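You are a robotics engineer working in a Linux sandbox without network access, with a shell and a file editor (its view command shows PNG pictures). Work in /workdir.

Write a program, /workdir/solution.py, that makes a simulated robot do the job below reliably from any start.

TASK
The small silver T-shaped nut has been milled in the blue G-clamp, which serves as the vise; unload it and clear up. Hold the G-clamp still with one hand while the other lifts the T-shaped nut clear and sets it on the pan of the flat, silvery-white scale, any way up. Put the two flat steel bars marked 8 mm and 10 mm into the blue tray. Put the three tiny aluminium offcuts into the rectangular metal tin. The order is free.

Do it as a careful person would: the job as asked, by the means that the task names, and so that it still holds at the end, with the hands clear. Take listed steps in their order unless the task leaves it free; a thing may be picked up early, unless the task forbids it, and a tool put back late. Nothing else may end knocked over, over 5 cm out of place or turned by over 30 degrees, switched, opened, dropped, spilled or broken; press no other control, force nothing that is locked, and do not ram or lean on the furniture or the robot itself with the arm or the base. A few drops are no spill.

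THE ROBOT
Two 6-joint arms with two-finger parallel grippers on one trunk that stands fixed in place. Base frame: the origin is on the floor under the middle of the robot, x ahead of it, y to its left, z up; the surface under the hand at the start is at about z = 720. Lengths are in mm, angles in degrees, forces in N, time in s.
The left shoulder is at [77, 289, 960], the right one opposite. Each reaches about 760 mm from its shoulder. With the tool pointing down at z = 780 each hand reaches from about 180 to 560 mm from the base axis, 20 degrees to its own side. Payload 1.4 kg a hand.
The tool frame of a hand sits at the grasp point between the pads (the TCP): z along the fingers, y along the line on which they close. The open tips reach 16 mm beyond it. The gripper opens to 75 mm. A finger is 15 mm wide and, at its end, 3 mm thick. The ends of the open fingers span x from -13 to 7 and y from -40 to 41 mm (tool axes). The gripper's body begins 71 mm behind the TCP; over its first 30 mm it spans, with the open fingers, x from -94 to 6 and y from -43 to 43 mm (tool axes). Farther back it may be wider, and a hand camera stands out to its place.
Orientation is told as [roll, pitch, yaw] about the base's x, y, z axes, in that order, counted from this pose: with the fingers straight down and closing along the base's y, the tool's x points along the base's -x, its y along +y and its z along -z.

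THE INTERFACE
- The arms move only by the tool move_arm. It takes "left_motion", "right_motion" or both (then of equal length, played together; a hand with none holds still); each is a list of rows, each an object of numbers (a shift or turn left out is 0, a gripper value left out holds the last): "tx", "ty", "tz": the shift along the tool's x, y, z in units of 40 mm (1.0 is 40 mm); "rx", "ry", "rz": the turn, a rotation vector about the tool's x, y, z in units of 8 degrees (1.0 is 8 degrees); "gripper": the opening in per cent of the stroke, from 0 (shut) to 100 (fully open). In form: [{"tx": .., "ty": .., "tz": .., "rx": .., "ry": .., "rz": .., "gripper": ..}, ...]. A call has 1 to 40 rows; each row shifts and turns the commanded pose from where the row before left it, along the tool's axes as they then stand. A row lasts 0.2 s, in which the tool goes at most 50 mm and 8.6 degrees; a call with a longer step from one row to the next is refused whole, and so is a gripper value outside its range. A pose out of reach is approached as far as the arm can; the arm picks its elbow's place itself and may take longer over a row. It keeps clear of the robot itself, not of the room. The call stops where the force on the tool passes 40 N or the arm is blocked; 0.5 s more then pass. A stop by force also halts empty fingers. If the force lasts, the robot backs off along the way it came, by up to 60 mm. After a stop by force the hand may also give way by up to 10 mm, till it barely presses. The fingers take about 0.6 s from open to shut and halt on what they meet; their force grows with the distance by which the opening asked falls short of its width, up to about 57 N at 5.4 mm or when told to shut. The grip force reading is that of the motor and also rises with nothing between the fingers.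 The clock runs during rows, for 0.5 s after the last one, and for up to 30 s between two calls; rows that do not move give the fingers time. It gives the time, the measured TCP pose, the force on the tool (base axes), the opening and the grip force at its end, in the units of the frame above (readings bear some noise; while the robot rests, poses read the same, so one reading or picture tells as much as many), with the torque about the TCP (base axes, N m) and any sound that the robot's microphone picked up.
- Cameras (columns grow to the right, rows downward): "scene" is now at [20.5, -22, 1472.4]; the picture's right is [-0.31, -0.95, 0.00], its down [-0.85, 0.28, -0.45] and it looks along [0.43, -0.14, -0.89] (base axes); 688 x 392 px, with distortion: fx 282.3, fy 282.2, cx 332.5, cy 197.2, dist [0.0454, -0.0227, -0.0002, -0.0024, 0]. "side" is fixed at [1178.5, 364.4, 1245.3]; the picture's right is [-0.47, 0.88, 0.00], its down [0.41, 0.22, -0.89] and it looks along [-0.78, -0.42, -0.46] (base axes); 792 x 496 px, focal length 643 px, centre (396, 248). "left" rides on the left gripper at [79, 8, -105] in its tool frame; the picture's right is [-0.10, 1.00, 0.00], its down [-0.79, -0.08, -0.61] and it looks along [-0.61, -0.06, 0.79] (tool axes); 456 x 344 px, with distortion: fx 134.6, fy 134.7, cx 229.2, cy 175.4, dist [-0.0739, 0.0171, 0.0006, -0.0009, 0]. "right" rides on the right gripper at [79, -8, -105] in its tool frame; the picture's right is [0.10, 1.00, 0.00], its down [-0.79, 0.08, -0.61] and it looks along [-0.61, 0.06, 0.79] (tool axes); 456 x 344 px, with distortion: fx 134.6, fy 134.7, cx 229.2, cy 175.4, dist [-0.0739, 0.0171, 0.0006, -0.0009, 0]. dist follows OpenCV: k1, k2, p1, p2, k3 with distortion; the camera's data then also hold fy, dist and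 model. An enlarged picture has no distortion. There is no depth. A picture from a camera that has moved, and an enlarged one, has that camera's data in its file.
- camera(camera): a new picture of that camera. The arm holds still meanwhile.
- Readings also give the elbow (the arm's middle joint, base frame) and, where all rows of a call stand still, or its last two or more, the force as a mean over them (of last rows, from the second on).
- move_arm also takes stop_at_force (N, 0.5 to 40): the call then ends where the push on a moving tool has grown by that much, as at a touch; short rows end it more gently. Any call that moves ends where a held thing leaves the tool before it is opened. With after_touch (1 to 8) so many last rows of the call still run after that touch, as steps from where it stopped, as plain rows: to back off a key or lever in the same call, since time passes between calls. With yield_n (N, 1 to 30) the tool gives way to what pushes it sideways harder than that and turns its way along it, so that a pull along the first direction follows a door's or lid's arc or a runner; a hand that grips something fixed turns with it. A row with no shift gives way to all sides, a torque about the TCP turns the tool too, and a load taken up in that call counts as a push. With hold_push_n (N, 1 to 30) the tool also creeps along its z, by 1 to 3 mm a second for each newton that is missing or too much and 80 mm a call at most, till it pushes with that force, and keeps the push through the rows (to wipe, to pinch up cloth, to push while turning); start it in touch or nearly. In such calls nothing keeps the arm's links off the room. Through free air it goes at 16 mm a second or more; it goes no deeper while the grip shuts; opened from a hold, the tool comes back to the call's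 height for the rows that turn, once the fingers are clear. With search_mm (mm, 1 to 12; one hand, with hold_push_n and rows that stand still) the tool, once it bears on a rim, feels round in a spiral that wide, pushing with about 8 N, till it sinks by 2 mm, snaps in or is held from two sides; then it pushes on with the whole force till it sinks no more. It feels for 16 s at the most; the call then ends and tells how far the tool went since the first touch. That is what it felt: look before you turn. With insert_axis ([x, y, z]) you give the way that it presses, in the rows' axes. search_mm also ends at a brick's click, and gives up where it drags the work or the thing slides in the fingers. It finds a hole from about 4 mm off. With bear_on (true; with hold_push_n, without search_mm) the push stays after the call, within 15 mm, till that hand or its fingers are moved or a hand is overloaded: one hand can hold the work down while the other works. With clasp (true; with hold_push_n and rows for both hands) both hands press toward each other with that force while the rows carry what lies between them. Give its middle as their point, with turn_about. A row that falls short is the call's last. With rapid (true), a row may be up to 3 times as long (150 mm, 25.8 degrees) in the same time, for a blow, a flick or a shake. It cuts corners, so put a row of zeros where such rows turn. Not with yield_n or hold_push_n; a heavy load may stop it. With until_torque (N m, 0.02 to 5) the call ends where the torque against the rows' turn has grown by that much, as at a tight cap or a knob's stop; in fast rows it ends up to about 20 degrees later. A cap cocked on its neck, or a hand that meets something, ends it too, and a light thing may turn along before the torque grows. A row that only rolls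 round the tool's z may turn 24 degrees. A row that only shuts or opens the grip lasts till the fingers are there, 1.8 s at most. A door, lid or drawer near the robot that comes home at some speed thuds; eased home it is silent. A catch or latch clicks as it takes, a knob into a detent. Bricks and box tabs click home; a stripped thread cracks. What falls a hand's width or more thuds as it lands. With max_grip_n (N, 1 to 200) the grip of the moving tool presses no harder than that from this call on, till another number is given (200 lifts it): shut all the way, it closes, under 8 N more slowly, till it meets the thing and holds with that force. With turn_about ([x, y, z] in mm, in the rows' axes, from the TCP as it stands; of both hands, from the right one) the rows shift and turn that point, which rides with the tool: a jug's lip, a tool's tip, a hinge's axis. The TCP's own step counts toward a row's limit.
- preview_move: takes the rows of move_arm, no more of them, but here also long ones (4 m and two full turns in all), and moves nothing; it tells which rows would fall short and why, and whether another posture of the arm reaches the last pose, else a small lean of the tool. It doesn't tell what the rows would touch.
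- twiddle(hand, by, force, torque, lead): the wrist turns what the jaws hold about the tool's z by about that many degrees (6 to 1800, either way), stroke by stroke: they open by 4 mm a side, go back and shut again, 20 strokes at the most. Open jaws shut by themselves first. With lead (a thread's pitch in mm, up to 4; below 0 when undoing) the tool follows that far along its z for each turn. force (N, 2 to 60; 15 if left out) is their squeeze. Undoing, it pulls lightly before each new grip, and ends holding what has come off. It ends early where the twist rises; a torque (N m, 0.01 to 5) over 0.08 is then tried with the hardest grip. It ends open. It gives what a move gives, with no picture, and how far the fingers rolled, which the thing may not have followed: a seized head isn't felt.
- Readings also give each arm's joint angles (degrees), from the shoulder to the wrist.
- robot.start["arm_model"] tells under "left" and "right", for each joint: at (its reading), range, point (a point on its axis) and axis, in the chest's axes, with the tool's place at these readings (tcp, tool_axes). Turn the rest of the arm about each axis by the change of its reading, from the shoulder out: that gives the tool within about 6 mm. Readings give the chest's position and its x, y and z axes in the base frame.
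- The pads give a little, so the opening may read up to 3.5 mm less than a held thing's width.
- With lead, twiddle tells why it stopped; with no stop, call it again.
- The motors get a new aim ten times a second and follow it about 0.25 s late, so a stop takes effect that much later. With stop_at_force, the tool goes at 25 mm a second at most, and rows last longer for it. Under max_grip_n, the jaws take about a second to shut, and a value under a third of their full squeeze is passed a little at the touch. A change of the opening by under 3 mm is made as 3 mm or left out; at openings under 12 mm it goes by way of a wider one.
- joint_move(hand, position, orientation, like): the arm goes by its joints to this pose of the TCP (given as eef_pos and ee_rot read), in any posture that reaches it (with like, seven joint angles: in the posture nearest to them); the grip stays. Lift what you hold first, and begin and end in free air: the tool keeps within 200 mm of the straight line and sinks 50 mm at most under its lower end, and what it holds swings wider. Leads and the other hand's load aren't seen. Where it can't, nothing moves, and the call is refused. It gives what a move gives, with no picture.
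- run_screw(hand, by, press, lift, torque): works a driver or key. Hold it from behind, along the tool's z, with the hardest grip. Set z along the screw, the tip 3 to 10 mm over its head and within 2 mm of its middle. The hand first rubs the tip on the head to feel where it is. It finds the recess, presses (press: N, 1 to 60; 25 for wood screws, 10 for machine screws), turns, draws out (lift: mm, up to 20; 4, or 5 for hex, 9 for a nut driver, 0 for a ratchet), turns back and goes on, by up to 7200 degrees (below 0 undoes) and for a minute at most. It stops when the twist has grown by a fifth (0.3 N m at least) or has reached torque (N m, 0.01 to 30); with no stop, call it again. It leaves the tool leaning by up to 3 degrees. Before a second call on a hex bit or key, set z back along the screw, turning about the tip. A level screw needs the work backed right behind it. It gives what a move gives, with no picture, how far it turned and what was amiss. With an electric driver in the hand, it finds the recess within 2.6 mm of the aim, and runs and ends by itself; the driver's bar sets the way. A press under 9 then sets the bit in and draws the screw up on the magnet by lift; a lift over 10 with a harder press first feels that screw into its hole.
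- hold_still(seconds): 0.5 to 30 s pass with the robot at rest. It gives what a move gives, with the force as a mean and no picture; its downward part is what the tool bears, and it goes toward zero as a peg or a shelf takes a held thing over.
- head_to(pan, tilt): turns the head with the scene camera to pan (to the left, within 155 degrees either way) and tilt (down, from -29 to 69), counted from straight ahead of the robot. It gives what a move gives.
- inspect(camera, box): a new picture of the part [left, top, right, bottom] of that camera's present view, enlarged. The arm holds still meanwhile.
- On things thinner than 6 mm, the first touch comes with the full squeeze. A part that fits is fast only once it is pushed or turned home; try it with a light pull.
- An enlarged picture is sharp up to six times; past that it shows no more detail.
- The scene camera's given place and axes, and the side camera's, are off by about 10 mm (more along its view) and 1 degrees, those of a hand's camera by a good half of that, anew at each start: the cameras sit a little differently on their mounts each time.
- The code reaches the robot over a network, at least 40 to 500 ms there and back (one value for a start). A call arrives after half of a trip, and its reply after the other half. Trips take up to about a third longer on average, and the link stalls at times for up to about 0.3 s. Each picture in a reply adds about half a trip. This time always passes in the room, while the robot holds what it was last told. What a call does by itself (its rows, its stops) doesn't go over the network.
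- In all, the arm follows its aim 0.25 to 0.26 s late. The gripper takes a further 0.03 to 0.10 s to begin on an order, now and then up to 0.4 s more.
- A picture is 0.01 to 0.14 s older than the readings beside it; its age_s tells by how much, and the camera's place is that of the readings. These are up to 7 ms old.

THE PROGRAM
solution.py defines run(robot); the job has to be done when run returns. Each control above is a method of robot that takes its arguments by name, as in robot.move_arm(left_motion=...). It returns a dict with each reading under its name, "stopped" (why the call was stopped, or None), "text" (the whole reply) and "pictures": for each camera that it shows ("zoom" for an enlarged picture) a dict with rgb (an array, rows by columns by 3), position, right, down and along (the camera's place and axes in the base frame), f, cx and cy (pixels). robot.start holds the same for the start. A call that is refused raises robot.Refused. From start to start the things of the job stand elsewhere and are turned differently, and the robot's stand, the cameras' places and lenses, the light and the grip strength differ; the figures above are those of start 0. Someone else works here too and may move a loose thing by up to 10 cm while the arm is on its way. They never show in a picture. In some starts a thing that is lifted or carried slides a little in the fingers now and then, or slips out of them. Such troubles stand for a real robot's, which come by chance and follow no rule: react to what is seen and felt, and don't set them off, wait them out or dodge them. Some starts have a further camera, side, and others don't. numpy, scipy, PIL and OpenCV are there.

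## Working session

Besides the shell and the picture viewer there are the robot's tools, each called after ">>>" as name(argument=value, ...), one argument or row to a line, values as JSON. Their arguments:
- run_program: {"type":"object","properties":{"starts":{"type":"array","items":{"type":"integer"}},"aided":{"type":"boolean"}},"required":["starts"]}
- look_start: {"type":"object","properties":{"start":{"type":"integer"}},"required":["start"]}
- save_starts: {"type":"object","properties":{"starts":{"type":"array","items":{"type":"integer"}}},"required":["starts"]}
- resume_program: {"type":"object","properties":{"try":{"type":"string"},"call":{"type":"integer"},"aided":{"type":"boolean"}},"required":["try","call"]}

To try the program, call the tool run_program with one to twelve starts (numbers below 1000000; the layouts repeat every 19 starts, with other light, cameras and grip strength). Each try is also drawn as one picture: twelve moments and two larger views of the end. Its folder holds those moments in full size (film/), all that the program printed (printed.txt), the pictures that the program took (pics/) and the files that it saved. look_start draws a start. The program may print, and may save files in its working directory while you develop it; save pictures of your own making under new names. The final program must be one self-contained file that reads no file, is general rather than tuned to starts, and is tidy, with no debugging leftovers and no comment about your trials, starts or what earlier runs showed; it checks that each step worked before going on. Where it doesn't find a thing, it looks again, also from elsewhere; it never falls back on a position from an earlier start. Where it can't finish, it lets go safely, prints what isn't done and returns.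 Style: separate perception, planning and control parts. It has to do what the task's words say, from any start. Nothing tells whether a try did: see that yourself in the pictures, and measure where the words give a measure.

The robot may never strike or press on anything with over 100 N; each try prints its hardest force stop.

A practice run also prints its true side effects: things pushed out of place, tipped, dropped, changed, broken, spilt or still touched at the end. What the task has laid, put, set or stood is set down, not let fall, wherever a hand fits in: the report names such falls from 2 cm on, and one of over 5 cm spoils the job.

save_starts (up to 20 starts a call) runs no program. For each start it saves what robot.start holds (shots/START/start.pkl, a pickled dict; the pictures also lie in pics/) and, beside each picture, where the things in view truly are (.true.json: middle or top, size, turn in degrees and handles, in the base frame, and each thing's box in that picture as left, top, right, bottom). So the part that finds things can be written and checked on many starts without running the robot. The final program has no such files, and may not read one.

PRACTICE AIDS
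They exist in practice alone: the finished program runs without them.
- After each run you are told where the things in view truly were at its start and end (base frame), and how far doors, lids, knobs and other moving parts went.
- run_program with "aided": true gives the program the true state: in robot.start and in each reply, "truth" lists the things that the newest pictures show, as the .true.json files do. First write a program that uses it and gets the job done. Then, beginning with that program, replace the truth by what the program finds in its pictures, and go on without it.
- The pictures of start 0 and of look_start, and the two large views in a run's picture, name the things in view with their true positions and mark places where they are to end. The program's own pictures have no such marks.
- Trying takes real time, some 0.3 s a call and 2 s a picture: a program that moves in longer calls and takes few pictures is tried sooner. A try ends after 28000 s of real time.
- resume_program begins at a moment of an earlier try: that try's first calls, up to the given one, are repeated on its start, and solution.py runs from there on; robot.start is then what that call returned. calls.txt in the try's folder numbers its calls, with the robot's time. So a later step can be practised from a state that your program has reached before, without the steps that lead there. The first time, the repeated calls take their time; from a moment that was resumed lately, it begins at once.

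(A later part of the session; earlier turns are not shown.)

```bash
cd /workdir; cat src/d_world.py
```

```text
class ArmModel:
    """Where a hand and its camera truly are, given the pose that the motors read."""

    WANDER = np.array([1.1, 1.1, 1.1, 0.004, 0.004, 0.003])

    def __init__(self, belief, kinematics, mount):
        self.belief, self.kinematics, self.mount = belief, kinematics, mount
        self.offsets = belief.add(0, radians([0.5, 0.6, 0.5, 3.3, 1.4, 3.1]))
        self.sag = belief.add(0, radians([0.5, 0.5, 1.0, 0.5]))
        self.stand = belief.add(0, [13, 2, 4, 0.01, 0.01, 0.001])
        self.lens = belief.add(0, [3, 3, 8, 0.007, 0.007, 0.007])
        self.wander = belief.add(0, self.WANDER)
        self.slots = np.concatenate([self.offsets, self.sag, self.stand, self.lens, self.wander])
        self.last_seen = pose()

    def tool(self, reading, mean=None):
        mean = self.belief.mean if mean is None else mean
        joints = self.kinematics.solve(reading)[0]
        _, shoulder, elbow, wrist, yaw, _ = np.moveaxis(joints, -1, 0)
        pitch = shoulder + elbow + wrist
        load = vectors(np.sin(shoulder), np.sin(shoulder + elbow), np.sin(pitch), np.tanh(3 * yaw))
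        bent = joints + mean[self.offsets]
        bent[..., 1:5] += load * mean[self.sag]
        root, wander = pose(self.kinematics.root), mean[self.wander]
        plain, true = self.kinematics.forward(np.stack([joints, bent]))
        true = root @ twist(mean[self.stand]) @ inverse(root) @ true @ inverse(plain) @ reading
        return pose(true[..., :3, 3] + wander[:3], rot(wander[3:]) @ true[..., :3, :3])

    def reading(self, tool, rounds=3):
        """What the motors must read for the hand to be at a pose."""
        reading = tool
        for _ in range(rounds):
            reading = tool @ inverse(self.tool(reading)) @ reading
        return reading

    def eye(self, mean=None):
        """The camera's pose in the tool frame."""
        return self.mount @ twist((self.belief.mean if mean is None else mean)[self.lens])

    def camera(self, mean, view):
        return self.tool(view.given @ inverse(self.mount), mean) @ self.eye(mean)

    def arrive(self, view):
        """Take note that the arm has moved on since its last picture."""
        distance, angle = apart(self.last_seen, view.given)
        self.belief.fade(self.wander, 0.9 * np.exp(-distance / 200 - angle), self.WANDER)
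        self.last_seen = view.given


def place_of(frame):
    return np.array([frame[0, 3], frame[1, 3], np.arctan2(frame[1, 0], frame[0, 0])])


def cast(view, camera, pixels, height):
    """Where the rays through pixels meet a level plane."""
    rays = view.rays(pixels) @ camera[:3, :3].T
    return (camera[:3, 3] + rays * ((height - camera[2, 3]) / np.minimum(rays[:, 2:], -1e-3)))[:, :2]


def edge_nearness(sights, height, origin, cell, shape):
    """On a grid in a level plane: how near an edge of each direction is, and last how near any are."""
    points, tangents = [], []
    for view, camera in sights:
        here, ahead = (cast(view, camera, (view.points + k * view.tangents)[view.unblocked()], height) for k in (0, 1))
        points.append((here - origin) / cell)
        tangents.append(unit(ahead - here))
    near = np.exp(-0.5 * np.square(distance_maps(np.concatenate(points), np.concatenate(tangents), shape) / 1.4))
    busy = near.mean(0, keepdims=True)
    return np.round(100 * np.concatenate([near - busy, busy])).astype(np.int16)


def match_outline(shape, sights, level, region, allowed):
    """Yield the places (x, y, yaw) in a region at which a part's outline meets the edges seen, best first."""
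    outline, cell = shape.outline, np.clip(shape.radius / 25, 1.0, 2.5)
    spots = vectors(*np.meshgrid(*[np.arange(low, high, cell) for low, high in region.T]))
    (rows, columns), rim = spots.shape[:2], int(shape.radius / cell) + 2
    near = edge_nearness(sights, level + outline.point[:, 2].mean(), region[0] - rim * cell, cell,
                         (rows + 2 * rim, columns + 2 * rim))

    def mean_at(points, layers):
        total = np.zeros((rows, columns), np.int16)
        for (u, v), layer in zip(np.round(points[:, :2] / cell).astype(int) + rim, layers):
            total += near[layer, v:v + rows, u:u + columns]
        return total / np.float32(100 * max(len(points), 1))

    lengthwise = np.abs(outline.tangent[:, 0]) > 0.7
    best, best_yaw = np.zeros((2, rows, columns), np.float32)
    for yaw in np.arange(0, shape.period, 1.6 * cell / shape.radius):
        turn = about(Z, yaw).T
        along, across = (mean_at(outline.point[part] @ turn, direction_bin(outline.tangent[part] @ turn))
                         for part in (lengthwise, ~lengthwise))
        score = (along + across + np.minimum(along, across)) / 3
        if len(shape.lettering):
            score += 0.3 * mean_at(shape.lettering @ turn, itertools.repeat(BINS))
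        best_yaw[score > best] = yaw
        np.maximum(best, score, out=best)
    good = best > 0.2
    best[good] *= allowed(spots[good])
    while best.max() > 0.2:
        v, u = np.unravel_index(best.argmax(), best.shape)
        yield np.append(spots[v, u], best_yaw[v, u])
        cv2.circle(best, (int(u), int(v)), int(0.45 * shape.size[1] / cell), 0, -1)


def edge_share(edges, frames, view, camera, reach):
    """For each pose of a part: the share of its edges facing the camera that have an edgel within reach."""
    local = inverse(camera) @ frames
    sight = -unit(np.einsum("nij,ni->nj", local[:, :3, :3], local[:, :3, 3]))
    facing = np.maximum(sight @ edges.faces[:, 0].T, sight @ edges.faces[:, 1].T) > 0.1
    here, ahead = (view.pixels(apply(local, edges.point + k * edges.tangent)) for k in (0, 1))
    distance = view.edge_distance(here, direction_bin(ahead - here)) * local[:, 2:3, 3] / view.focal[0]
    return (np.exp(-0.5 * np.square(distance / reach)) * facing).sum(1) / np.maximum(facing.sum(1), 1)


def match_fallen(shape, sights, point, random, count=40000):
    """The score, place and prop at which a part that fell near a point best meets the edges seen from several sides."""
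    tilts = random.normal(0, 0.25, (count, 2)) * (random.random((count, 1)) < 0.7)
    trials = np.column_stack([random.normal(point[:2], 42, (count, 2)), random.uniform(0, shape.period, count),
                              random.normal(-5, 14, count), tilts])
    for stage, reach in enumerate(np.geomspace(2.5, 0.7, 7), 1):
        chosen = random.permutation(len(shape.edges.point))[:50 * stage]
        edges, (places, props) = Edges(*(column[chosen] for column in shape.edges)), np.split(trials.copy(), 2, 1)
        sunk = apply(resting_pose(places, props * [0, 1, 1], 0, shape.size[2]), edges.point)[..., 2].min(1)
        props[:, 0] = np.maximum(props[:, 0], 0) - sunk
        batches = np.array_split(resting_pose(places, props, BENCH, shape.size[2]), 1 + len(trials) // 1000)
        scores = np.mean([np.concatenate([edge_share(edges, frames, *sight, reach) for frames in batches])
                          for sight in sights], 0) - 0.08 * np.square(props[:, 1:]).sum(1)
        best = np.argsort(-scores)[:max(len(trials) // 16, 20)]
        jitter = random.normal(0, reach, (8 * len(best), 6)) / [1.4, 1.4, shape.radius, 1.4, shape.radius, shape.radius]
        trials = np.concatenate([trials[best], np.repeat(trials[best], 8, 0) + jitter])
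    return scores[best[0]], places[best[0]], props[best[0]]


def blueness(sights, points):
    """How much bluer than red the pictures are at these points, from -1 to 1."""
    colours = [np.zeros((0, 3))]
    for view, camera in sights:
        local = apply(inverse(camera), points)
        colours.append(sample(view.rgb, view.pixels(local))[view.shows(local)])
    red, _, blue = np.concatenate(colours).T
    return np.median((blue - red) / (blue + red + 1)) if len(red) else 0.0


Trial = namedtuple("Trial", "likeness place thing fit")

# How like a part something must look to be taken for it from afar and from close by, and to be worth a closer look.
SURE, LIKELY, FAINT = 0.7, 0.58, 0.45


class World:
    """What is known of the bench: the parts on it and the errors of the cameras and arms."""

    REGION = np.array([[130.0, -780.0], [860.0, 780.0]])

    def __init__(self, arms):
        self.belief = Belief()
        self.head = self.belief.add(0, [5, 5, 18, 0.013, 0.013, 0.013])
        self.models = {hand: ArmModel(self.belief, arm.kinematics, arm.mount) for hand, arm in arms.items()}
        self.lasting = len(self.belief.mean)
        self.things = []
        self.clutter = None

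    def locate(self, mean, view):
        if view.camera == "scene":
            return view.given @ twist(mean[self.head])
        return self.models[view.camera].camera(mean, view)

    def sights(self, views):
        return [(view, self.locate(self.belief.mean, view)) for view in views]

    def frame(self, thing):
        return thing.frame(self.belief.mean)

    def size(self, thing):
        return self.belief.mean[thing.sizes]

    def spot(self, thing):
        """The point of the bench under a part's middle."""
        return np.append(self.belief.mean[thing.place[:2]], BENCH)

    def rise(self, thing):
        return self.belief.mean[thing.prop[0]]

    def loose(self, shape):
        return [thing for thing in self.all(shape) if not thing.stowed]

    def all(self, shape):
        return [thing for thing in self.things if thing.shape.name == shape.name]

    def first(self, shape):
        return next(iter(self.all(shape)), None)

    def holders(self):
        return [thing for thing in self.things if thing.shape.floor]

    def over_floor(self, holder, spots):
        """Which spots lie well within the floor of a holder."""
        local, floor = apply(inverse(self.frame(holder)), np.insert(spots, 2, 0, -1)), holder.shape.floor
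        return (np.abs(local[..., :2] - floor.middle) < np.divide(floor.size, 2) - 8).all(-1)

    def lies_in(self, thing, holder):
        return thing.level > BENCH and self.over_floor(holder, self.spot(thing)[:2]) and self.rise(thing) < 8

    def new_thing(self, shape, place, level, spread=(2.5, 2.5, 0.05)):
        return Thing(shape, self.belief.add([*place, *shape.size, 0, 0, 0], [*spread, *shape.slack, 0, 0, 0]), level)

    def sighted_thing(self, view, shape, place, level, spread):
        """A part supposed at a place in a picture: it moves with the errors of that camera."""
        thing = self.new_thing(shape, place, level, spread)
        marks = apply(self.frame(thing), [[0, 0, shape.size[2]], [10, 0, shape.size[2]]])
        rays = apply(inverse(self.locate(self.belief.mean, view)), marks)

        def seen_place(mean):
            camera = self.locate(mean, view)
            ways = rays @ camera[:3, :3].T
            middle, ahead = camera[:3, 3] + ways * (marks[:, 2:] - camera[2, 3]) / ways[:, 2:]
            return np.append(middle[:2], (ahead - middle) @ about(Z, place[2])[:, 1] / 10)

        self.belief.tie(thing.place, seen_place, self.camera_slots(view))
        return thing

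    def stow(self, shape, holder, local):
        """Add a part that lies at a known place in a holder."""
        thing = self.new_thing(shape, place_of(self.frame(holder) @ local), BENCH + holder.shape.floor.height)
        self.belief.tie(thing.place[:2], lambda mean: (holder.frame(mean) @ local)[:2, 3], holder.place)
        thing.stowed = True
        self.things.append(thing)
        return thing

    def camera_slots(self, view):
        return self.head if view.camera == "scene" else self.models[view.camera].slots

    def showing(self, views, thing):
        points = thing.points(self.belief.mean, thing.shape.outline.point)
        return [view for view, camera in self.sights(views) if view.shows(apply(inverse(camera), points)).any()]

    def gap(self, thing, other, mean):
        """The distance between the footprints of two parts."""
        return min(b.outside(mean, a.points(mean, a.shape.outline.point)).min()
                   for a, b in ((thing, other), (other, thing)))

    def fit(self, views, things):
        occluders = self.things + [thing for thing in things if thing not in self.things]
        return self.belief.fit(views, things, occluders, self.locate, self.camera_slots(views[0]))

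    def calibrate_mount(self, view):
        """Find a hand's camera relative to its open fingertips."""
        model, size = self.models[view.camera], len(self.belief.mean)
        tips = self.new_thing(FINGERTIPS, np.zeros(3), 0, np.zeros(3))
        fit = self.belief.fit([view], [tips], [], lambda mean, _: model.eye(mean), model.lens)
        if fit.support[tips] > 0.75:
            self.belief.adopt(fit)
        self.belief.truncate(size)
        return fit.support[tips] > 0.75

    def likeness(self, views, thing, mean):
        """How well the pictures bear a part out: it is in sight, its edges are there, and no others cross it."""
        shape, top = thing.shape, mean[thing.sizes[2]]
        near = [other for other in self.things if other is not thing and self.gap(thing, other, mean) < 40]
        (found, shown, foreign), length, in_sight = np.zeros((3, 3)), 1, False
        for view in views:
            trace = Trace(view, [thing] + near, self.things + [thing], mean, self.locate)
            own, in_sight = trace.owner == 0, in_sight | trace.seen[0]
            if own.any():
                found += np.bincount(trace.axis[own], trace.measure(mean, 0)[2][own], 3)
                shown += np.bincount(trace.axis[own], trace.share[own], 3)
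                length += (trace.share * trace.blur)[own].sum() / shape.blur * shape.spacing
                camera = inverse(thing.frame(mean)) @ self.locate(mean, view)
                spots = cast(view, camera, view.points[trace.unexplained(mean)], top)
                foreign += np.histogram(thing.beyond_rim(mean, spots), [-1e3, -shape.blank, 0, 6])[0]
        inner, on_top, around = foreign / length
        weakest = (found[:2] / np.maximum(shown[:2], 6)).min()
        lettering = min(inner, 0.15) if len(shape.lettering) else 0
        return (0.6 * found.sum() / max(shown.sum(), 1) + 0.4 * weakest + lettering - 1.3 * on_top - 0.3 * around
                - max(0.45 - np.mean(in_sight), 0))

    def colour_fits(self, views, thing):
        """The tray is bluer than the bench round it, and the tin is not."""
        if thing.shape not in (TRAY, TIN):
            return True
        inside, outside = (blueness(self.sights(views), thing.points(self.belief.mean, thing.shape.outline.point * scale))
                           for scale in ([0.8, 0.8, 1], [1.5, 1.6, 0]))
        return (inside - outside > 0.11) == (thing.shape is TRAY)

    def free_spots(self, shape, level, spots):
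        """Where the middle of such a part could be at a level, given the other parts."""
        free, held = np.ones(len(spots), bool), np.full(len(spots), level == BENCH)
        margin = 0.35 * shape.size[:2].min()
        for other in self.things:
            if other.shape is CLAMP:
                free &= other.distance(self.belief.mean, np.insert(spots, 2, level + 4, 1), 50) > min(margin, 6)
            elif other.shape.floor and BENCH + other.shape.floor.height == level:
                held |= self.over_floor(other, spots)
            elif other.level == level:
                free &= other.outside(self.belief.mean, spots) > margin
        return free & held

    def try_thing(self, views, shape, place, level, spread=(2.5, 2.5, 0.05)):
        """The likeness of a part supposed at a place, and the belief that would result."""
        size = len(self.belief.mean)
        thing = self.sighted_thing(views[0], shape, place, level, spread)
        views, trial = self.showing(views, thing), Trial(-1.0, place, thing, None)
        if views and self.colour_fits(views, thing):
            fit = self.fit(views, [thing])
            trial = Trial(self.likeness(views, thing, fit.mean), place, thing, fit)
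        self.belief.truncate(size)
        return trial

    def candidates(self, views, shapes, region, levels=(BENCH,), count=4):
        """Trials of a part at the likeliest places in a region, best first."""
        trials = []
        for shape, level in itertools.product(shapes, levels):
            if self.free_spots(shape, level, cuboid(*np.linspace(*region, 15).T, [0])[:, :2]).any():
                places = match_outline(shape, self.sights(views), level, region, partial(self.free_spots, shape, level))
                trials += [self.try_thing(views, shape, place, level) for place in itertools.islice(places, count)]
        return sorted(trials, key=lambda trial: -trial.likeness)

    def admit(self, views, candidates, wanted, least):
        """Add the best candidates to the world, as far as they are convincing."""
        found = []
        for likeness, place, thing, _ in candidates:
            if len(found) < wanted and likeness > least - 0.1 and self.free_spots(thing.shape, thing.level, place[None, :2]):
                trial = max((self.try_thing(views, thing.shape, place, thing.level) for _ in range(2)),
                            key=lambda trial: trial.likeness)
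                if trial.likeness > least:
                    self.belief.adopt(trial.fit)
                    self.things.append(trial.thing)
                    found.append(trial.thing)
        return found

    def find_near(self, views, shapes, point, reach, least):
        """Look round a point for one part, on the bench and in the holders, and add it to the world."""
        levels = {BENCH} | {BENCH + holder.shape.floor.height for holder in self.holders() if shapes[0].radius < 50}
        candidates = self.candidates(views, shapes, point[:2] + [[-reach], [reach]], sorted(levels))
        return next(iter(self.admit(views, candidates, 1, least)), None)

    def strange_sight(self, view):
        """A view with its camera's present pose, cut down to the edgels that no known part explains."""
        trace = Trace(view, self.things, self.things, self.belief.mean, self.locate)
        view.map_edgels(trace.unexplained(self.belief.mean) & view.unblocked())
        return view, self.locate(self.belief.mean, view)

    def find_fallen(self, sights, shapes, point):
        """Yield the parts, in any attitude, that best explain the strange edges round a point."""
        matches = [(*match_fallen(shape, sights, point, self.belief.random), shape) for shape in shapes]
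        for score, place, prop, shape in sorted(matches, key=lambda match: -match[0])[:2]:
            if score > 0.36:
                floor = sum(holder.shape.floor.height for holder in self.holders() if self.over_floor(holder, place[:2]))
                thing = self.new_thing(shape, place, BENCH + floor)
                self.belief.reset(thing.prop, prop - [floor, 0, 0], 0)
                self.things.append(thing)
                yield thing

    def settle(self, thing):
        """Take a part to lie flat if it nearly does."""
        rise, *tilts = self.belief.mean[thing.prop]
        flat = rise < 3 and np.hypot(*tilts) < radians(5.5)
        if flat:
            self.belief.pin(thing.prop)
        return flat

    def shows_elsewhere(self, views, thing):
        """Whether the pictures show a part some way off the place where it is believed to be."""
        middle = self.frame(thing)[:2, 3]
        self.things.remove(thing)
        candidates = self.candidates(views, [thing.shape], middle + [[-120], [120]], [thing.level], 2)
        self.things.append(thing)
        return any(trial.likeness > SURE and np.linalg.norm(trial.place[:2] - middle) > 12 for trial in candidates)

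    def map_clutter(self, views):
        """Note where strong edges that belong to no known part suggest other things on the bench."""
        spots = []
        for view, camera in self.sights(views):
            pixels = view.points[view.strengths > 0.45]
            foreign = np.ones(len(pixels), bool)
            for thing, share in itertools.product(self.things, (-0.6, 0, 0.5, 1)):
                height = thing.level + share * thing.shape.size[2]
                foreign &= thing.outside(self.belief.mean, cast(view, camera, pixels, height)) > 5
            spots.append(cast(view, camera, pixels[foreign], BENCH + 8))
        spots = np.concatenate(spots)
        self.clutter = cKDTree(spots[cKDTree(spots).query(spots, [8])[0][:, 0] < 6])

    def observe(self, views):
        """Correct the belief with a hand's pictures, and tell how well each part in them was borne out."""
        self.models[views[0].camera].arrive(views[0])
        things = [thing for thing in self.things if self.showing(views, thing)]
        fit = self.fit(views, things)
        doubted = [thing for thing in things if fit.support[thing] < 0.4]
        if doubted:
            rest = self.fit(views, [thing for thing in things if thing not in doubted])
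            fit = Fit(rest.mean, rest.covariance, fit.support | rest.support, fit.extent | rest.extent)
        if sum(fit.extent[thing] for thing in things if fit.support[thing] > 0.55) > 25:
            self.belief.adopt(fit)
        return fit

    def in_sight(self, thing, eye):
        """The share of a part's top outline that no other part hides from a point."""
        points = thing.points(self.belief.mean, thing.shape.outline.point)
        return 1 - Trace.hidden(points, eye, [other for other in self.things if other is not thing],
                                self.belief.mean).mean()

    def forget(self):
        self.things = []
        self.belief.truncate(self.lasting)
```

```bash
cd /workdir; cat src/e_plan.py
```

```text
# ======================================================================================
# Planning
# ======================================================================================

# A pose of a hand relative to a part, before and after the fingers have turned the part into line
# with them, with the opening to come in with and the width to expect.
Grasp = namedtuple("Grasp", "cost hand thing local held opening width")
# A pose of a hand relative to a holder at which a carried part stands on the holder's floor.
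Drop = namedtuple("Drop", "cost thing local")
# All that it takes to put one part away; hold is the other hand's grasp of the clamp, if one is needed.
Plan = namedtuple("Plan", "cost grasp drop hold")
# A pose at which shut fingers touch the top of a part, and the shift by which they are to draw it along.
Drag = namedtuple("Drag", "cost hand thing local shift")

BARRED = 100.0
TRAVEL_HEIGHT = 72.0
COLUMN = (0.0, 25.0, 50.0, 75.0)
RELEASE_SPARE = 7.0
# The front, side and top of the beam on which the arms stand.
BEAM = np.array([150.0, 420.0, 860.0])


def other_hand(hand):
    return HANDS[1 - HANDS.index(hand)]


def holdable_lines():
    """Stretches of the clamp that two fingers can grip squarely: both ends and the width."""
    line = clamp_centre_line()
    frame = [[*a + 4 * unit(b - a), *b - 4 * unit(b - a), 21.5] for a, b in zip(line, line[1:])]
    return np.array(frame + [[start, *SCREW_AXIS, end, *SCREW_AXIS, 11.6] for start, end in ((-76, -62), (-15, 0))])


HOLDS = holdable_lines()


def shortfall(value, wanted, scale):
    return np.square(np.maximum(wanted - value, 0) / scale)


def clearance_cost(clearance, wanted=10.0, least=1.0):
    return shortfall(clearance, wanted, 3) + BARRED * (clearance < least)


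def crowding_cost(gap):
    return shortfall(gap, 38, 7) + BARRED * (gap < 8)


def best_of(plans):
    return min((plan for plan in plans if plan.cost < BARRED), key=lambda plan: plan.cost, default=None)


def carry_points(frames, points):
    """Each set of points taken through its own frame."""
    return points @ frames[:, :3, :3].swapaxes(1, 2) + frames[:, None, :3, 3]


def lowest(tool, opening):
    """The height of the hand's lowest point."""
    balls = apply(tool, Gripper.BALLS[:, :3])[..., 2] - Gripper.BALLS[:, 3]
    return np.minimum(apply(tool, Gripper.fingers(opening))[..., 2].min(-1), balls.min(-1))


def beyond_beam(tool):
    """How far each of the hand's balls lies in front of the beam, beside it and above it."""
    x, y, z = np.moveaxis(apply(tool, Gripper.BALLS[:, :3]), -1, 0)
    return vectors(x, np.abs(y), z) - BEAM


def pinch_pose(axes, spot, tip_height, band, opening):
    """Tool poses whose lower tip is at tip_height and whose pads meet a band of heights over a spot."""
    tips = carry_points(pose(axes=axes), Gripper.fingers(opening))[..., 2].min(1)
    pads = apply(pose(axes=axes), Gripper.PAD)
    heights = pads[..., 2] + (tip_height - tips)[:, None]
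    touching = (heights > band[0]) & (heights < np.maximum(band[1], heights.min(1, keepdims=True) + 3))
    middle = (pads * touching[..., None]).sum(1) / np.maximum(touching.sum(1), 1)[:, None]
    return pose(np.column_stack([spot - middle[:, :2], tip_height - tips]), axes)


class Planner:
    """Chooses poses for the hands by random search on smooth costs."""

    def __init__(self, world):
        self.world = world
        self.random = np.random.default_rng(1)

    def minimise(self, cost, bounds, count=900):
        low, high = np.array(bounds, float).T
        trials = self.random.uniform(low, high, (count, len(low)))
        for scale in np.geomspace(0.1, 0.012, 6):
            costs = cost(trials)
            best = trials[np.argsort(costs)[:14]]
            jitter = self.random.normal(0, scale * (high - low), (12 * len(best), len(low)))
            trials = np.concatenate([best, np.clip(np.repeat(best, 12, 0) + jitter, low, high)])
        return best[:1], costs.min()

    @staticmethod
    def with_dear_part(costs, dear, keep=200):
        """Add a slow cost for the best candidates only, and rule out the others."""
        chosen = np.argsort(costs)[:keep]
        total = costs + 10 * BARRED
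        total[chosen] = costs[chosen] + dear(chosen)
        return total

    def bearing(self, hand, point):
        offset = point[:2] - self.world.models[hand].kinematics.root[:2]
        return np.arctan2(offset[1], offset[0])

    def reach_cost(self, hand, tools, rise=TRAVEL_HEIGHT):
        """The cost of coming near the beam at each pose, and near the joints' limits there and on the way up."""
        model = self.world.models[hand]
        readings = model.reading(tools, 2)
        margin, above = degrees(model.kinematics.margin(np.stack([readings, raised(readings, rise)])))
        beam = (np.linalg.norm(np.maximum(beyond_beam(readings), 0), axis=-1) - Gripper.BALLS[:, 3]).min(-1)
        return (shortfall(np.maximum(margin, 0), 12, 5) + (margin < 1e-6) * (BARRED - margin)
                + shortfall(above, 6, 4) + clearance_cost(beam, 26, 12))

    def distance(self, points, skip=(), within=30.0):
        """The distance of points from the nearest known part."""
        result, low = np.full(points.shape[:-1], within), points[..., 2] < BENCH + 52 + within
        for thing in self.world.things:
            if thing not in skip and low.any():
                result[low] = np.minimum(result[low], thing.distance(self.world.belief.mean, points[low], within))
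        return result

    def obstacle_cost(self, tools, fingers, floor, skip):
        """The cost of coming near parts and clutter with the hand, and near the floor with its body."""
        points, balls = carry_points(tools, fingers), apply(tools, Gripper.BALLS[:, :3])
        body = np.minimum(self.distance(balls, within=50.0), balls[..., 2] - floor) - Gripper.BALLS[:, 3]
        clutter, low = np.full(points.shape[:-1], 8.0), points[..., 2] < BENCH + 18
        clutter[low] = np.minimum(self.world.clutter.query(points[low][:, :2], distance_upper_bound=8)[0], 8)
        return (clearance_cost(self.distance(points, skip, 12.0).min(1)) + clearance_cost(body.min(1), 14, 3)
                + shortfall(clutter.min(1), 8, 3))

    def grasp(self, hand, thing, headings, hold=None):
        """The best way for a hand to take a small part by two opposite sides, beside the other hand's hold."""
        frame, (length, width, height) = self.world.frame(thing), self.world.size(thing)
        yaw, long = place_of(frame)[2], length > Gripper.STROKE - 20
        floor, flank = thing.level + max(self.world.rise(thing) - 4, 0), min(height, 12)

        def poses(trials):
            heading, lean, roll, slide, spare = trials.T
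            turn = heading - yaw
            skew = wrap(2 * turn) / 2 if long else wrap(4 * turn) / 4
            across = np.where(long | (np.abs(np.cos(turn)) > np.sqrt(0.5)), width, length)
            span = np.minimum(length * np.abs(np.sin(turn)) + width * np.abs(np.cos(turn)),
                              (across + 24 * np.abs(np.sin(skew))) / np.maximum(np.cos(skew), 0.1))
            opening = np.minimum(span + 2 * spare, Gripper.STROKE)
            spot = self.world.spot(thing)[:2] + slide[:, None] * vectors(np.cos(heading - skew), np.sin(heading - skew))
            axes = attitude(heading, lean, roll)
            tools = pinch_pose(axes, spot, floor + 1.5, (floor, floor + flank), opening)
            return tools, opening, skew, across, flank - np.abs(axes[:, 2, 1]) * (opening + across) / 2

        def cost(trials, hold=hold):
            _, lean, _, slide, spare = trials.T
            tools, opening, skew, _, bite = poses(trials)
            roll = tools[:, :3, 1] @ frame[:3, 2]
            costs = (np.square(degrees(skew) / (9 if long else 14)) + BARRED * (np.abs(skew) > radians(40 if long else 45))
                     + np.square(degrees(roll) / (3.5 if long else 5)) + np.square((degrees(lean) - 18) / 25)
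                     + np.square(slide / (0.1 * length)) + shortfall(spare, 12, 4) + shortfall(bite, 6, 1)
                     + BARRED * (bite < 2.5) + self.reach_cost(hand, tools))

            def dear(chosen):
                result = self.obstacle_cost(tools[chosen], Gripper.fingers(opening[chosen]), thing.level, [thing])
                if hold:
                    column = raised(tools[chosen], np.array(COLUMN)[:, None])
                    gap = self.arm_gap(hand, column, 50, self.tool(hold)[None], hold.opening).min(0)
                    result += crowding_cost(gap)
                return result
            return self.with_dear_part(costs, dear)

        best, _ = self.minimise(cost, [headings, radians([0, 54]), radians([-12, 12]),
                                       (-0.3 * length, 0.3 * length), (4, 12)])
        tool, opening, skew, across, _ = (values[0] for values in poses(best))
        local = inverse(frame) @ tool
        held = pose(axes=about(Z, -skew)) @ local
        held[:3, 3] -= held[:3, 1] * (held[:3, 1] @ (held[:3, 3] - height / 3 * Z))
        return Grasp(cost(best, None)[0], hand, thing, local, held, opening, across)

    def tool(self, plan):
        """The pose of the hand at a grasp or a drop, by what is now known of its part."""
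        return self.world.frame(plan.thing) @ plan.local

    def load(self, grasp):
        """Points on a grasped part, in the tool frame."""
        length, width, height = self.world.size(grasp.thing)
        grid = cuboid(np.linspace(-length, length, int(length / 8) + 1) / 2, np.linspace(-width, width, 4) / 2, (0, height))
        return apply(inverse(grasp.held), grid)

    def drop(self, grasp, holder, goal):
        """The best pose at which to set a grasped part down near one of a holder's spots."""
        frame, load, spots, leeway = self.world.frame(holder), self.load(grasp), np.array(goal.spots), goal.leeway
        bearing, level = self.bearing(grasp.hand, frame[:3, 3]), BENCH + holder.shape.floor.height
        points = np.concatenate([load, Gripper.fingers(grasp.width + 2 * RELEASE_SPARE)])
        skip = [grasp.thing] + [holder] * (holder.shape is SCALE)
        tilt_scale = 6 if grasp.thing.shape in BAR else 14

        def poses(trials):
            spot = spots[np.minimum(trials[:, 0].astype(int), len(spots) - 1)] + trials[:, 1:3]
            turned = pose(axes=attitude(*trials[:, 3:].T))
            middle = apply(frame, np.insert(spot, 2, 0, 1)) - apply(turned, load.mean(0))
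            middle[:, 2] = level + 1 - apply(turned, points)[..., 2].min(1)
            return pose(middle) @ turned

        def cost(trials):
            tools = poses(trials)
            tilt = degrees(np.linalg.norm(tools[:, 2, :3] - grasp.held[2, :3], axis=1))
            costs = (np.square(trials[:, 1:3] / leeway).sum(1) + np.square(tilt / tilt_scale)
                     + 0.3 * np.square(trials[:, 3] - bearing) + self.reach_cost(grasp.hand, tools))

            def dear(chosen):
                room = self.distance(apply(tools[chosen], load) * [1, 1, 0] + (level + 4) * Z, skip, 8.0).min(1)
                return self.obstacle_cost(tools[chosen], points, level, skip) + shortfall(room, 8, 2)
            return self.with_dear_part(costs, dear, 300)

        best, total = self.minimise(cost, [(0, len(spots)), *[(-side, side) for side in leeway],
                                           (bearing - 1.9, bearing + 1.9), radians([0, 54]), radians([-12, 12])], 1500)
        return Drop(total, holder, inverse(frame) @ poses(best)[0])

    def arm_balls(self, hand, tools, opening):
        """Balls (centres and radii) that cover the hand and the arm up to its elbow at each pose."""
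        kinematics = self.world.models[hand].kinematics
        links = kinematics.links(kinematics.solve(tools)[0])
        fingers = Gripper.fingers(opening)[1::5]
        parts = [(apply(tools, fingers), 4), (apply(tools, Gripper.BALLS[:, :3]), Gripper.BALLS[:, 3]),
                 (apply(links[4], np.outer([-30, -65], X)), 36), (apply(links[3], np.outer([0, 35], Z)), 42),
                 (apply(links[2], vectors(-60, 0, np.arange(0, 240, 45))), 42), (apply(links[1], np.outer([200, 264], Z)), 42)]
        radii = [np.broadcast_to(radius, centres.shape[-2]) for centres, radius in parts]
        return np.concatenate([centres for centres, _ in parts], -2), np.concatenate(radii)

    def arm_gap(self, hand, tools, opening, other_tools, other_opening):
        """For each pose of one hand, the least distance between the arms over all poses of the other."""
        centres, radii = self.arm_balls(hand, tools, opening)
        others, other_radii = self.arm_balls(other_hand(hand), other_tools, other_opening)
        gaps = [cKDTree(others[:, other_radii == radius].reshape(-1, 3)).query(centres)[0] - radius
                for radius in np.unique(other_radii)]
        return (np.min(gaps, 0) - radii).min(-1)

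    def hold(self, clamp, plan):
        """The best way for the other hand to grip the clamp's frame or screw while a plan is carried out."""
        grasp = plan.grasp
        hand, frame = other_hand(grasp.hand), self.world.frame(clamp)
        bearing = self.bearing(hand, frame[:3, 3])
        working, onward = self.way_out(grasp.hand, self.tool(grasp), grasp.opening), self.onward(plan)

        def poses(trials):
            index = np.minimum(trials[:, 0].astype(int), len(HOLDS) - 1)
            start, end = (apply(frame, HOLDS[index, k:k + 3]) for k in (0, 3))
            middle, width = start + (trials[:, :1] - index[:, None]) * (end - start), HOLDS[index, 6]
            heading = np.arctan2(*(end - start).T[1::-1]) + trials[:, 1]
            heading += np.pi * (np.cos(heading - bearing - trials[:, 5]) < 0)
            opening = width + 2 * trials[:, 4]
            band = middle[:, 2:] - 2, middle[:, 2:] + 2
            axes = attitude(heading, *trials[:, 2:4].T)
            return pinch_pose(axes, middle[:, :2], middle[:, 2] - 10, band, opening), opening, width

        def cost(trials):
            tools, opening, width = poses(trials)
            costs = (np.square(degrees(trials[:, 1]) / 2.5) + np.square(degrees(trials[:, 3]) / 8) + 0.5 * (width < 15)
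                     + np.square((degrees(trials[:, 2]) - 18) / 30) + shortfall(trials[:, 4], 10, 4)
                     + self.reach_cost(hand, tools))

            def dear(chosen):
                fingers = Gripper.fingers(opening[chosen])
                points = carry_points(tools[chosen], fingers)
                inside = self.distance(np.concatenate([points, points + 7 * Z], 1), within=12.0).min(1)
                gap, later = (self.arm_gap(hand, tools[chosen], 45, poses_of_other, grasp.opening)
                              for poses_of_other in (working, onward))
                return (self.obstacle_cost(tools[chosen], fingers, BENCH, [clamp]) + clearance_cost(inside, 8)
                        + crowding_cost(gap) + 0.3 * np.maximum(35 - later, 0) + 15 * (later < 17))
            return self.with_dear_part(costs, dear, 500)

        best, total = self.minimise(cost, [(0, len(HOLDS)), radians([-6, 6]), radians([0, 56]), radians([-20, 20]),
                                           (6, 12), (-0.6, 0.6)], 2500)
        tool, opening, width = (values[0] for values in poses(best))
        local = inverse(frame) @ tool
        return Grasp(total, hand, clamp, local, local, opening, width)

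    def onward(self, plan):
        return self.sweep(plan.grasp.hand, self.tool(plan.grasp), self.tool(plan.drop), plan.grasp.opening)

    def transfer(self, hand, thing, headings, holder, goal, hold=None):
        grasp = self.grasp(hand, thing, headings, hold)
        drop = self.drop(grasp, holder, goal)
        return Plan(grasp.cost + drop.cost, grasp, drop, None)

    def plan(self, thing, holder, goal):
        """The best plan for either hand, if there is any."""
        middle = self.world.frame(thing)[:3, 3]
        return best_of(self.transfer(hand, thing, self.bearing(hand, middle) + radians([-132, 132]), holder, goal) for hand in HANDS)

    def plan_with_hold(self, thing, holder, goal, clamp):
        """Try each hand at each side of a part, adapting its grasp and the other hand's hold to each other in turns."""
        place, plans = place_of(self.world.frame(thing)), []
        sides = [(hand, side + radians([-45, 45])) for hand in HANDS for side in place[2] + radians([0, 90, 180, 270])]
        openings = [(self.transfer(hand, thing, headings, holder, goal), headings) for hand, headings in sides]
        for plan, headings in sorted(openings, key=lambda opening: opening[0].cost):
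            for _ in range(3):
                if plan.cost < min([BARRED] + [earlier.cost - 4 for earlier in plans]):
                    hold = self.hold(clamp, plan)
                    plans.append(plan._replace(cost=plan.cost + hold.cost, hold=hold))
                    plan = self.transfer(plan.grasp.hand, thing, headings, holder, goal, hold)
        return best_of(plans)

    def drag(self, hand, thing):
        """The best way to draw a hemmed-in part into the open with the shut fingers on its top."""
        frame, bearing = self.world.frame(thing), self.bearing(hand, self.world.spot(thing))
        top = apply(frame, self.world.size(thing)[2] * Z)
        body = thing.points(self.world.belief.mean, thing.shape.edges.point[::4])

        def poses(trials):
            heading, lean, way, length = trials.T
            tools = pinch_pose(attitude(heading, lean), top[:2], top[2], (top[2], top[2]), np.zeros(len(trials)))
            return tools, length[:, None] * vectors(np.cos(way), np.sin(way), 0)

        def cost(trials):
            tools, shifts = poses(trials)
            ends = pose(shifts) @ tools
            costs = (np.square(trials[:, 1] / 0.5) + trials[:, 3] / 30
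                     + self.reach_cost(hand, tools) + self.reach_cost(hand, ends))

            def dear(chosen):
                way = body + np.multiply.outer(np.linspace(0.2, 1, 5), shifts[chosen])[:, :, None]
                room = np.minimum(self.distance(way, [thing]), self.world.clutter.query(way[..., :2])[0] + 8).min(-1)
                return (shortfall(room, 2, 2).mean(0) + shortfall(room[-1], 20, 4)
                        + sum(self.obstacle_cost(at[chosen], Gripper.fingers(0), thing.level, [thing]) for at in (tools, ends)))
            return self.with_dear_part(costs, dear, 600)

        best, total = self.minimise(cost, [(bearing - 2, bearing + 2), radians([0, 45]), (-4, 4), (20, 90)])
        tool, shift = (values[0] for values in poses(best))
        return Drag(total, hand, thing, inverse(frame) @ tool, shift)

    def viewpoint(self, hand, point, turn=0.0, lean=0.3, distance=220.0, steepness=1.0):
        """A pose from which the hand's camera looks down on a point, past the fingers."""
        eye, bearing = self.world.models[hand].eye(), self.bearing(hand, point)

        def poses(trials):
            tools = pose(point + trials[:, :3], attitude(trials[:, 3], trials[:, 4]))
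            return raised(tools, np.maximum(BENCH + TRAVEL_HEIGHT + 10 - lowest(tools, Gripper.STROKE), 0))

        def cost(trials):
            tools = poses(trials)
            sight = point - apply(tools, eye[:3, 3])
            aside = np.arccos(np.clip((unit(sight) * (tools[:, :3, :3] @ unit(Z - 0.3 * X))).sum(1), -1, 1))
            return (np.square(aside / 0.3) + np.square(steepness * np.arccos(-unit(sight)[:, 2]) / 0.5)
                    + np.square((np.linalg.norm(sight, axis=1) - distance) / 50) + 3 * self.reach_cost(hand, tools, 0)
                    + np.square((trials[:, 3] - bearing - turn) / 0.25) + np.square((trials[:, 4] - lean) / 0.25))

        best, _ = self.minimise(cost, [(-300, 300), (-300, 300), (80, 230), (bearing - 1.2, bearing + 1.2), (0, 0.8)])
        return poses(best)[0]

    def route(self, hand, start, goal, opening):
        """Waypoints that rise from one pose, cross above everything by turning the joints, and sink to another."""
        model = self.world.models[hand]
        ends = np.array([start, goal])
        high = raised(ends, np.maximum(BENCH + TRAVEL_HEIGHT - lowest(ends, opening), 0))
        joints = model.kinematics.solve(model.reading(high))[0]
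        share = np.linspace(0, 1, 3 + int(np.abs(joints[1] - joints[0]).max() / radians(6)))[1:-1]
        across = model.tool(model.kinematics.forward(joints[0] + np.outer(share, joints[1] - joints[0])))
        bottom = lowest(high, opening)
        across = raised(across, bottom[0] + share * (bottom[1] - bottom[0]) - lowest(across, opening))
        beyond = beyond_beam(across) - Gripper.BALLS[:, 3:] - 20
        across = raised(across, np.maximum(np.where(beyond[..., :2].max(-1) < 0, -beyond[..., 2], 0).max(-1), 0))
        return np.concatenate([high[:1], across, high[1:], ends[1:]])

    def sweep(self, hand, start, goal, opening):
        """Poses at short steps along a route."""
        path = [start, *self.route(hand, start, goal, opening)]
        return np.concatenate([blend(a, b, np.linspace(0, 1, 1 + int(apart(a, b)[0] / 30), endpoint=False))
                               for a, b in zip(path, path[1:])])

    def way_out(self, hand, start, opening):
        model = self.world.models[hand]
        return self.sweep(hand, start, model.tool(model.kinematics.parking), opening)

    def retreat(self, hand, start, opening, other_start, other_opening):
        """Where on its own way out a hand should wait so that the other can leave; None if it can stay."""
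        way, others_way = self.way_out(hand, start, opening), self.way_out(other_hand(hand), other_start, other_opening)
        passing, waiting = (self.arm_gap(hand, way, opening, tools, other_opening) for tools in (others_way[:1], others_way))
        room = np.minimum(np.minimum(np.minimum.accumulate(passing), waiting), 25)
        stop = np.argmax(room > room.max() - 4)
        return way[stop] if stop else None

    def standoff(self, hand, tool, thing):
        """The lowest safe pose above another from which the hand's camera sees a part well."""
        model = self.world.models[hand]
        poses = raised(tool, TRAVEL_HEIGHT + np.array([0, 30, 60, 90]))
        shares = [self.world.in_sight(thing, eye) for eye in apply(poses, model.eye()[:3, 3])]
        reached = model.kinematics.margin(model.reading(poses)) > 0
        return poses[np.argmax(np.minimum(shares, 0.9) * reached)]
```

```bash
cd /workdir; cat src/f_control.py
```

```text
# ======================================================================================
# Control
# ======================================================================================

# The clamp is held lightly, since a full squeeze would twist it into line with the fingers.
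FULL_GRIP, LIGHT_GRIP = 200.0, 14.0
# The soft arm presses with some 5 to 10 N when it is sent this far below what it touches.
PRESS_DEPTH = 18.0


class Trouble(Exception):
    """A step did not go as planned."""


def read_pose(reply, hand):
    axes = Rotation.from_euler("xyz", reply[hand + "_ee_rot"], degrees=True).as_matrix() @ DOWN
    return pose(reply[hand + "_eef_pos"], axes)


class Arm:
    """Drives one arm. Poses here are those that the motors read."""

    FRICTION = radians([0.2, 0.8, 0.45, 0.4, 0.2, 0.25])
    ROW_TURN = radians(6)
    ROWS_PER_CALL = 40

    def __init__(self, robot, hand, reply):
        self.robot, self.hand = robot, hand
        self.kinematics = Kinematics(reply["chest position"], hand)
        self.read(reply)
        self.command = self.reading
        self.wide = View(robot.camera(camera=hand)["pictures"][hand], hand)
        self.mount = inverse(self.reading) @ self.wide.given

    def read(self, reply):
        self.reading, self.opening = read_pose(reply, self.hand), reply[self.hand + "_opening"]

    def joints(self, reading):
        return np.clip(self.kinematics.solve(reading)[0], self.kinematics.LOW - 0.03, self.kinematics.HIGH + 0.03)

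    def send(self, rows, **options):
        for first in range(0, len(rows), self.ROWS_PER_CALL):
            reply = self.robot.move_arm(**{self.hand + "_motion": rows[first:first + self.ROWS_PER_CALL]}, **options)
            self.read(reply)
            if reply["stopped"] or "out of reach" in reply["text"]:
                self.halt(reply["stopped"] or "fell short")

    def halt(self, reason):
        """After a call that was cut short, the command is wherever the arm has got to."""
        self.command = self.reading
        raise Trouble(f"the {self.hand} arm {reason}")

    def rows_to(self, command):
        """The rows that take the commanded pose straight to another."""
        distance, angle = apart(self.command, command)
        count = max(1, int(np.ceil(max(distance / 48, angle / radians(8.4)))))
        path = blend(self.command, command, np.linspace(0, 1, count + 1))
        self.command = command
        numbers = [(*step[:3, 3] / 40, *degrees(rotvec(step[:3, :3])) / 8) for step in inverse(path[:-1]) @ path[1:]]
        return [dict(zip(("tx", "ty", "tz", "rx", "ry", "rz"), map(float, row))) for row in numbers]

    def follow(self, waypoints, stride=30.0, opening=None, rest=1):
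        """Run through waypoints, starting and ending gently and leading each joint by its friction."""
        path = np.array([self.reading, *waypoints])
        joints = self.joints(path)
        distances, angles = np.array(list(map(apart, path, path[1:]))).T
        turns = np.maximum(angles, np.abs(np.diff(joints, axis=0)).max(1))
        lengths = np.maximum(np.maximum(distances / stride, turns / self.ROW_TURN), 1e-3)
        marks, rows = np.append(0, np.cumsum(lengths)), []
        ease = np.minimum(np.arange(1, 3 + int(marks[-1] * 1.1)) * 0.35, 1)
        ease = np.minimum(ease, ease[::-1])
        lead, last = self.joints(self.command) - joints[0], joints[0]
        for mark in np.cumsum(ease) / ease.sum() * marks[-1]:
            index = min(np.searchsorted(marks, mark), len(lengths)) - 1
            aim = self.joints(blend(path[index], path[index + 1], (mark - marks[index]) / lengths[index]))
            lead, last = np.clip(lead + 3 * (aim - last), -self.FRICTION, self.FRICTION), aim
            rows += self.rows_to(self.kinematics.forward(aim + lead))
        rows += [{"tz": 0.0} for _ in range(rest)]
        if opening is not None:
            rows[len(rows) // 2]["gripper"] = float(100 * opening / Gripper.STROKE)
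        self.send(rows)
        if apart(self.reading, self.kinematics.forward(last))[0] > 30:
            self.halt("did not get where it was sent")

    def grip(self, opening, force=FULL_GRIP):
        self.send([{"gripper": float(100 * min(opening / Gripper.STROKE, 1))}], max_grip_n=force)

    def settle_parked(self):
        """Give the robot the parking pose outright, so that the commanded pose is known again."""
        parking = self.kinematics.parking
        turns = Rotation.from_matrix(parking[:3, :3] @ DOWN).as_euler("xyz", degrees=True)
        self.read(self.robot.joint_move(hand=self.hand, position=parking[:3, 3].tolist(), orientation=turns.tolist()))
        self.command = parking

    def picture(self, point, zoom):
        """An enlarged picture round a point that is given in the camera's frame."""
        box = self.wide.box(self.wide.pixels(point), zoom)
        for _ in range(3):
            view = View(self.robot.inspect(camera=self.hand, box=box)["pictures"]["zoom"], self.hand)
            if apart(view.given, self.reading @ self.mount)[0] < 1.5:
                break
            self.read(self.robot.hold_still(seconds=0.5))
        return view


class Head:
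    """Covers the bench with enlarged pictures from the scene camera."""

    FOCAL = 1250.0

    def __init__(self, robot):
        self.robot = robot

    def pictures(self, pan, roots):
        self.robot.head_to(pan=pan, tilt=58)
        wide = View(self.robot.camera(camera="scene")["pictures"]["scene"], "scene")
        grid = cuboid(*[np.arange(low, high + 1, 20) for low, high in World.REGION.T], [BENCH + 15])
        grid = grid[np.min([np.linalg.norm((grid - root)[:, :2], axis=1) for root in roots], 0) < 800]
        pixels = np.clip(wide.pixels(apply(inverse(wide.given), grid)), 0, wide.size)
        zoom = self.FOCAL / wide.focal[0]
        width, height = wide.size / zoom
        boxes = []
        for row in self.centres(pixels[:, 1], height):
            band = pixels[np.abs(pixels[:, 1] - row) < height / 3, 0]
            boxes += [wide.box(np.array([column, row]), zoom) for column in self.centres(band, width)]
        return [View(self.robot.inspect(camera="scene", box=box)["pictures"]["zoom"], "scene") for box in boxes]

    @staticmethod
    def centres(values, size):
        """The middles of overlapping tiles that cover a range."""
        low, high = values.min() + size / 2, values.max() - size / 2
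        return np.linspace(low, high, 1 + int(np.ceil(max(high - low, 0) / (0.9 * size))))
```

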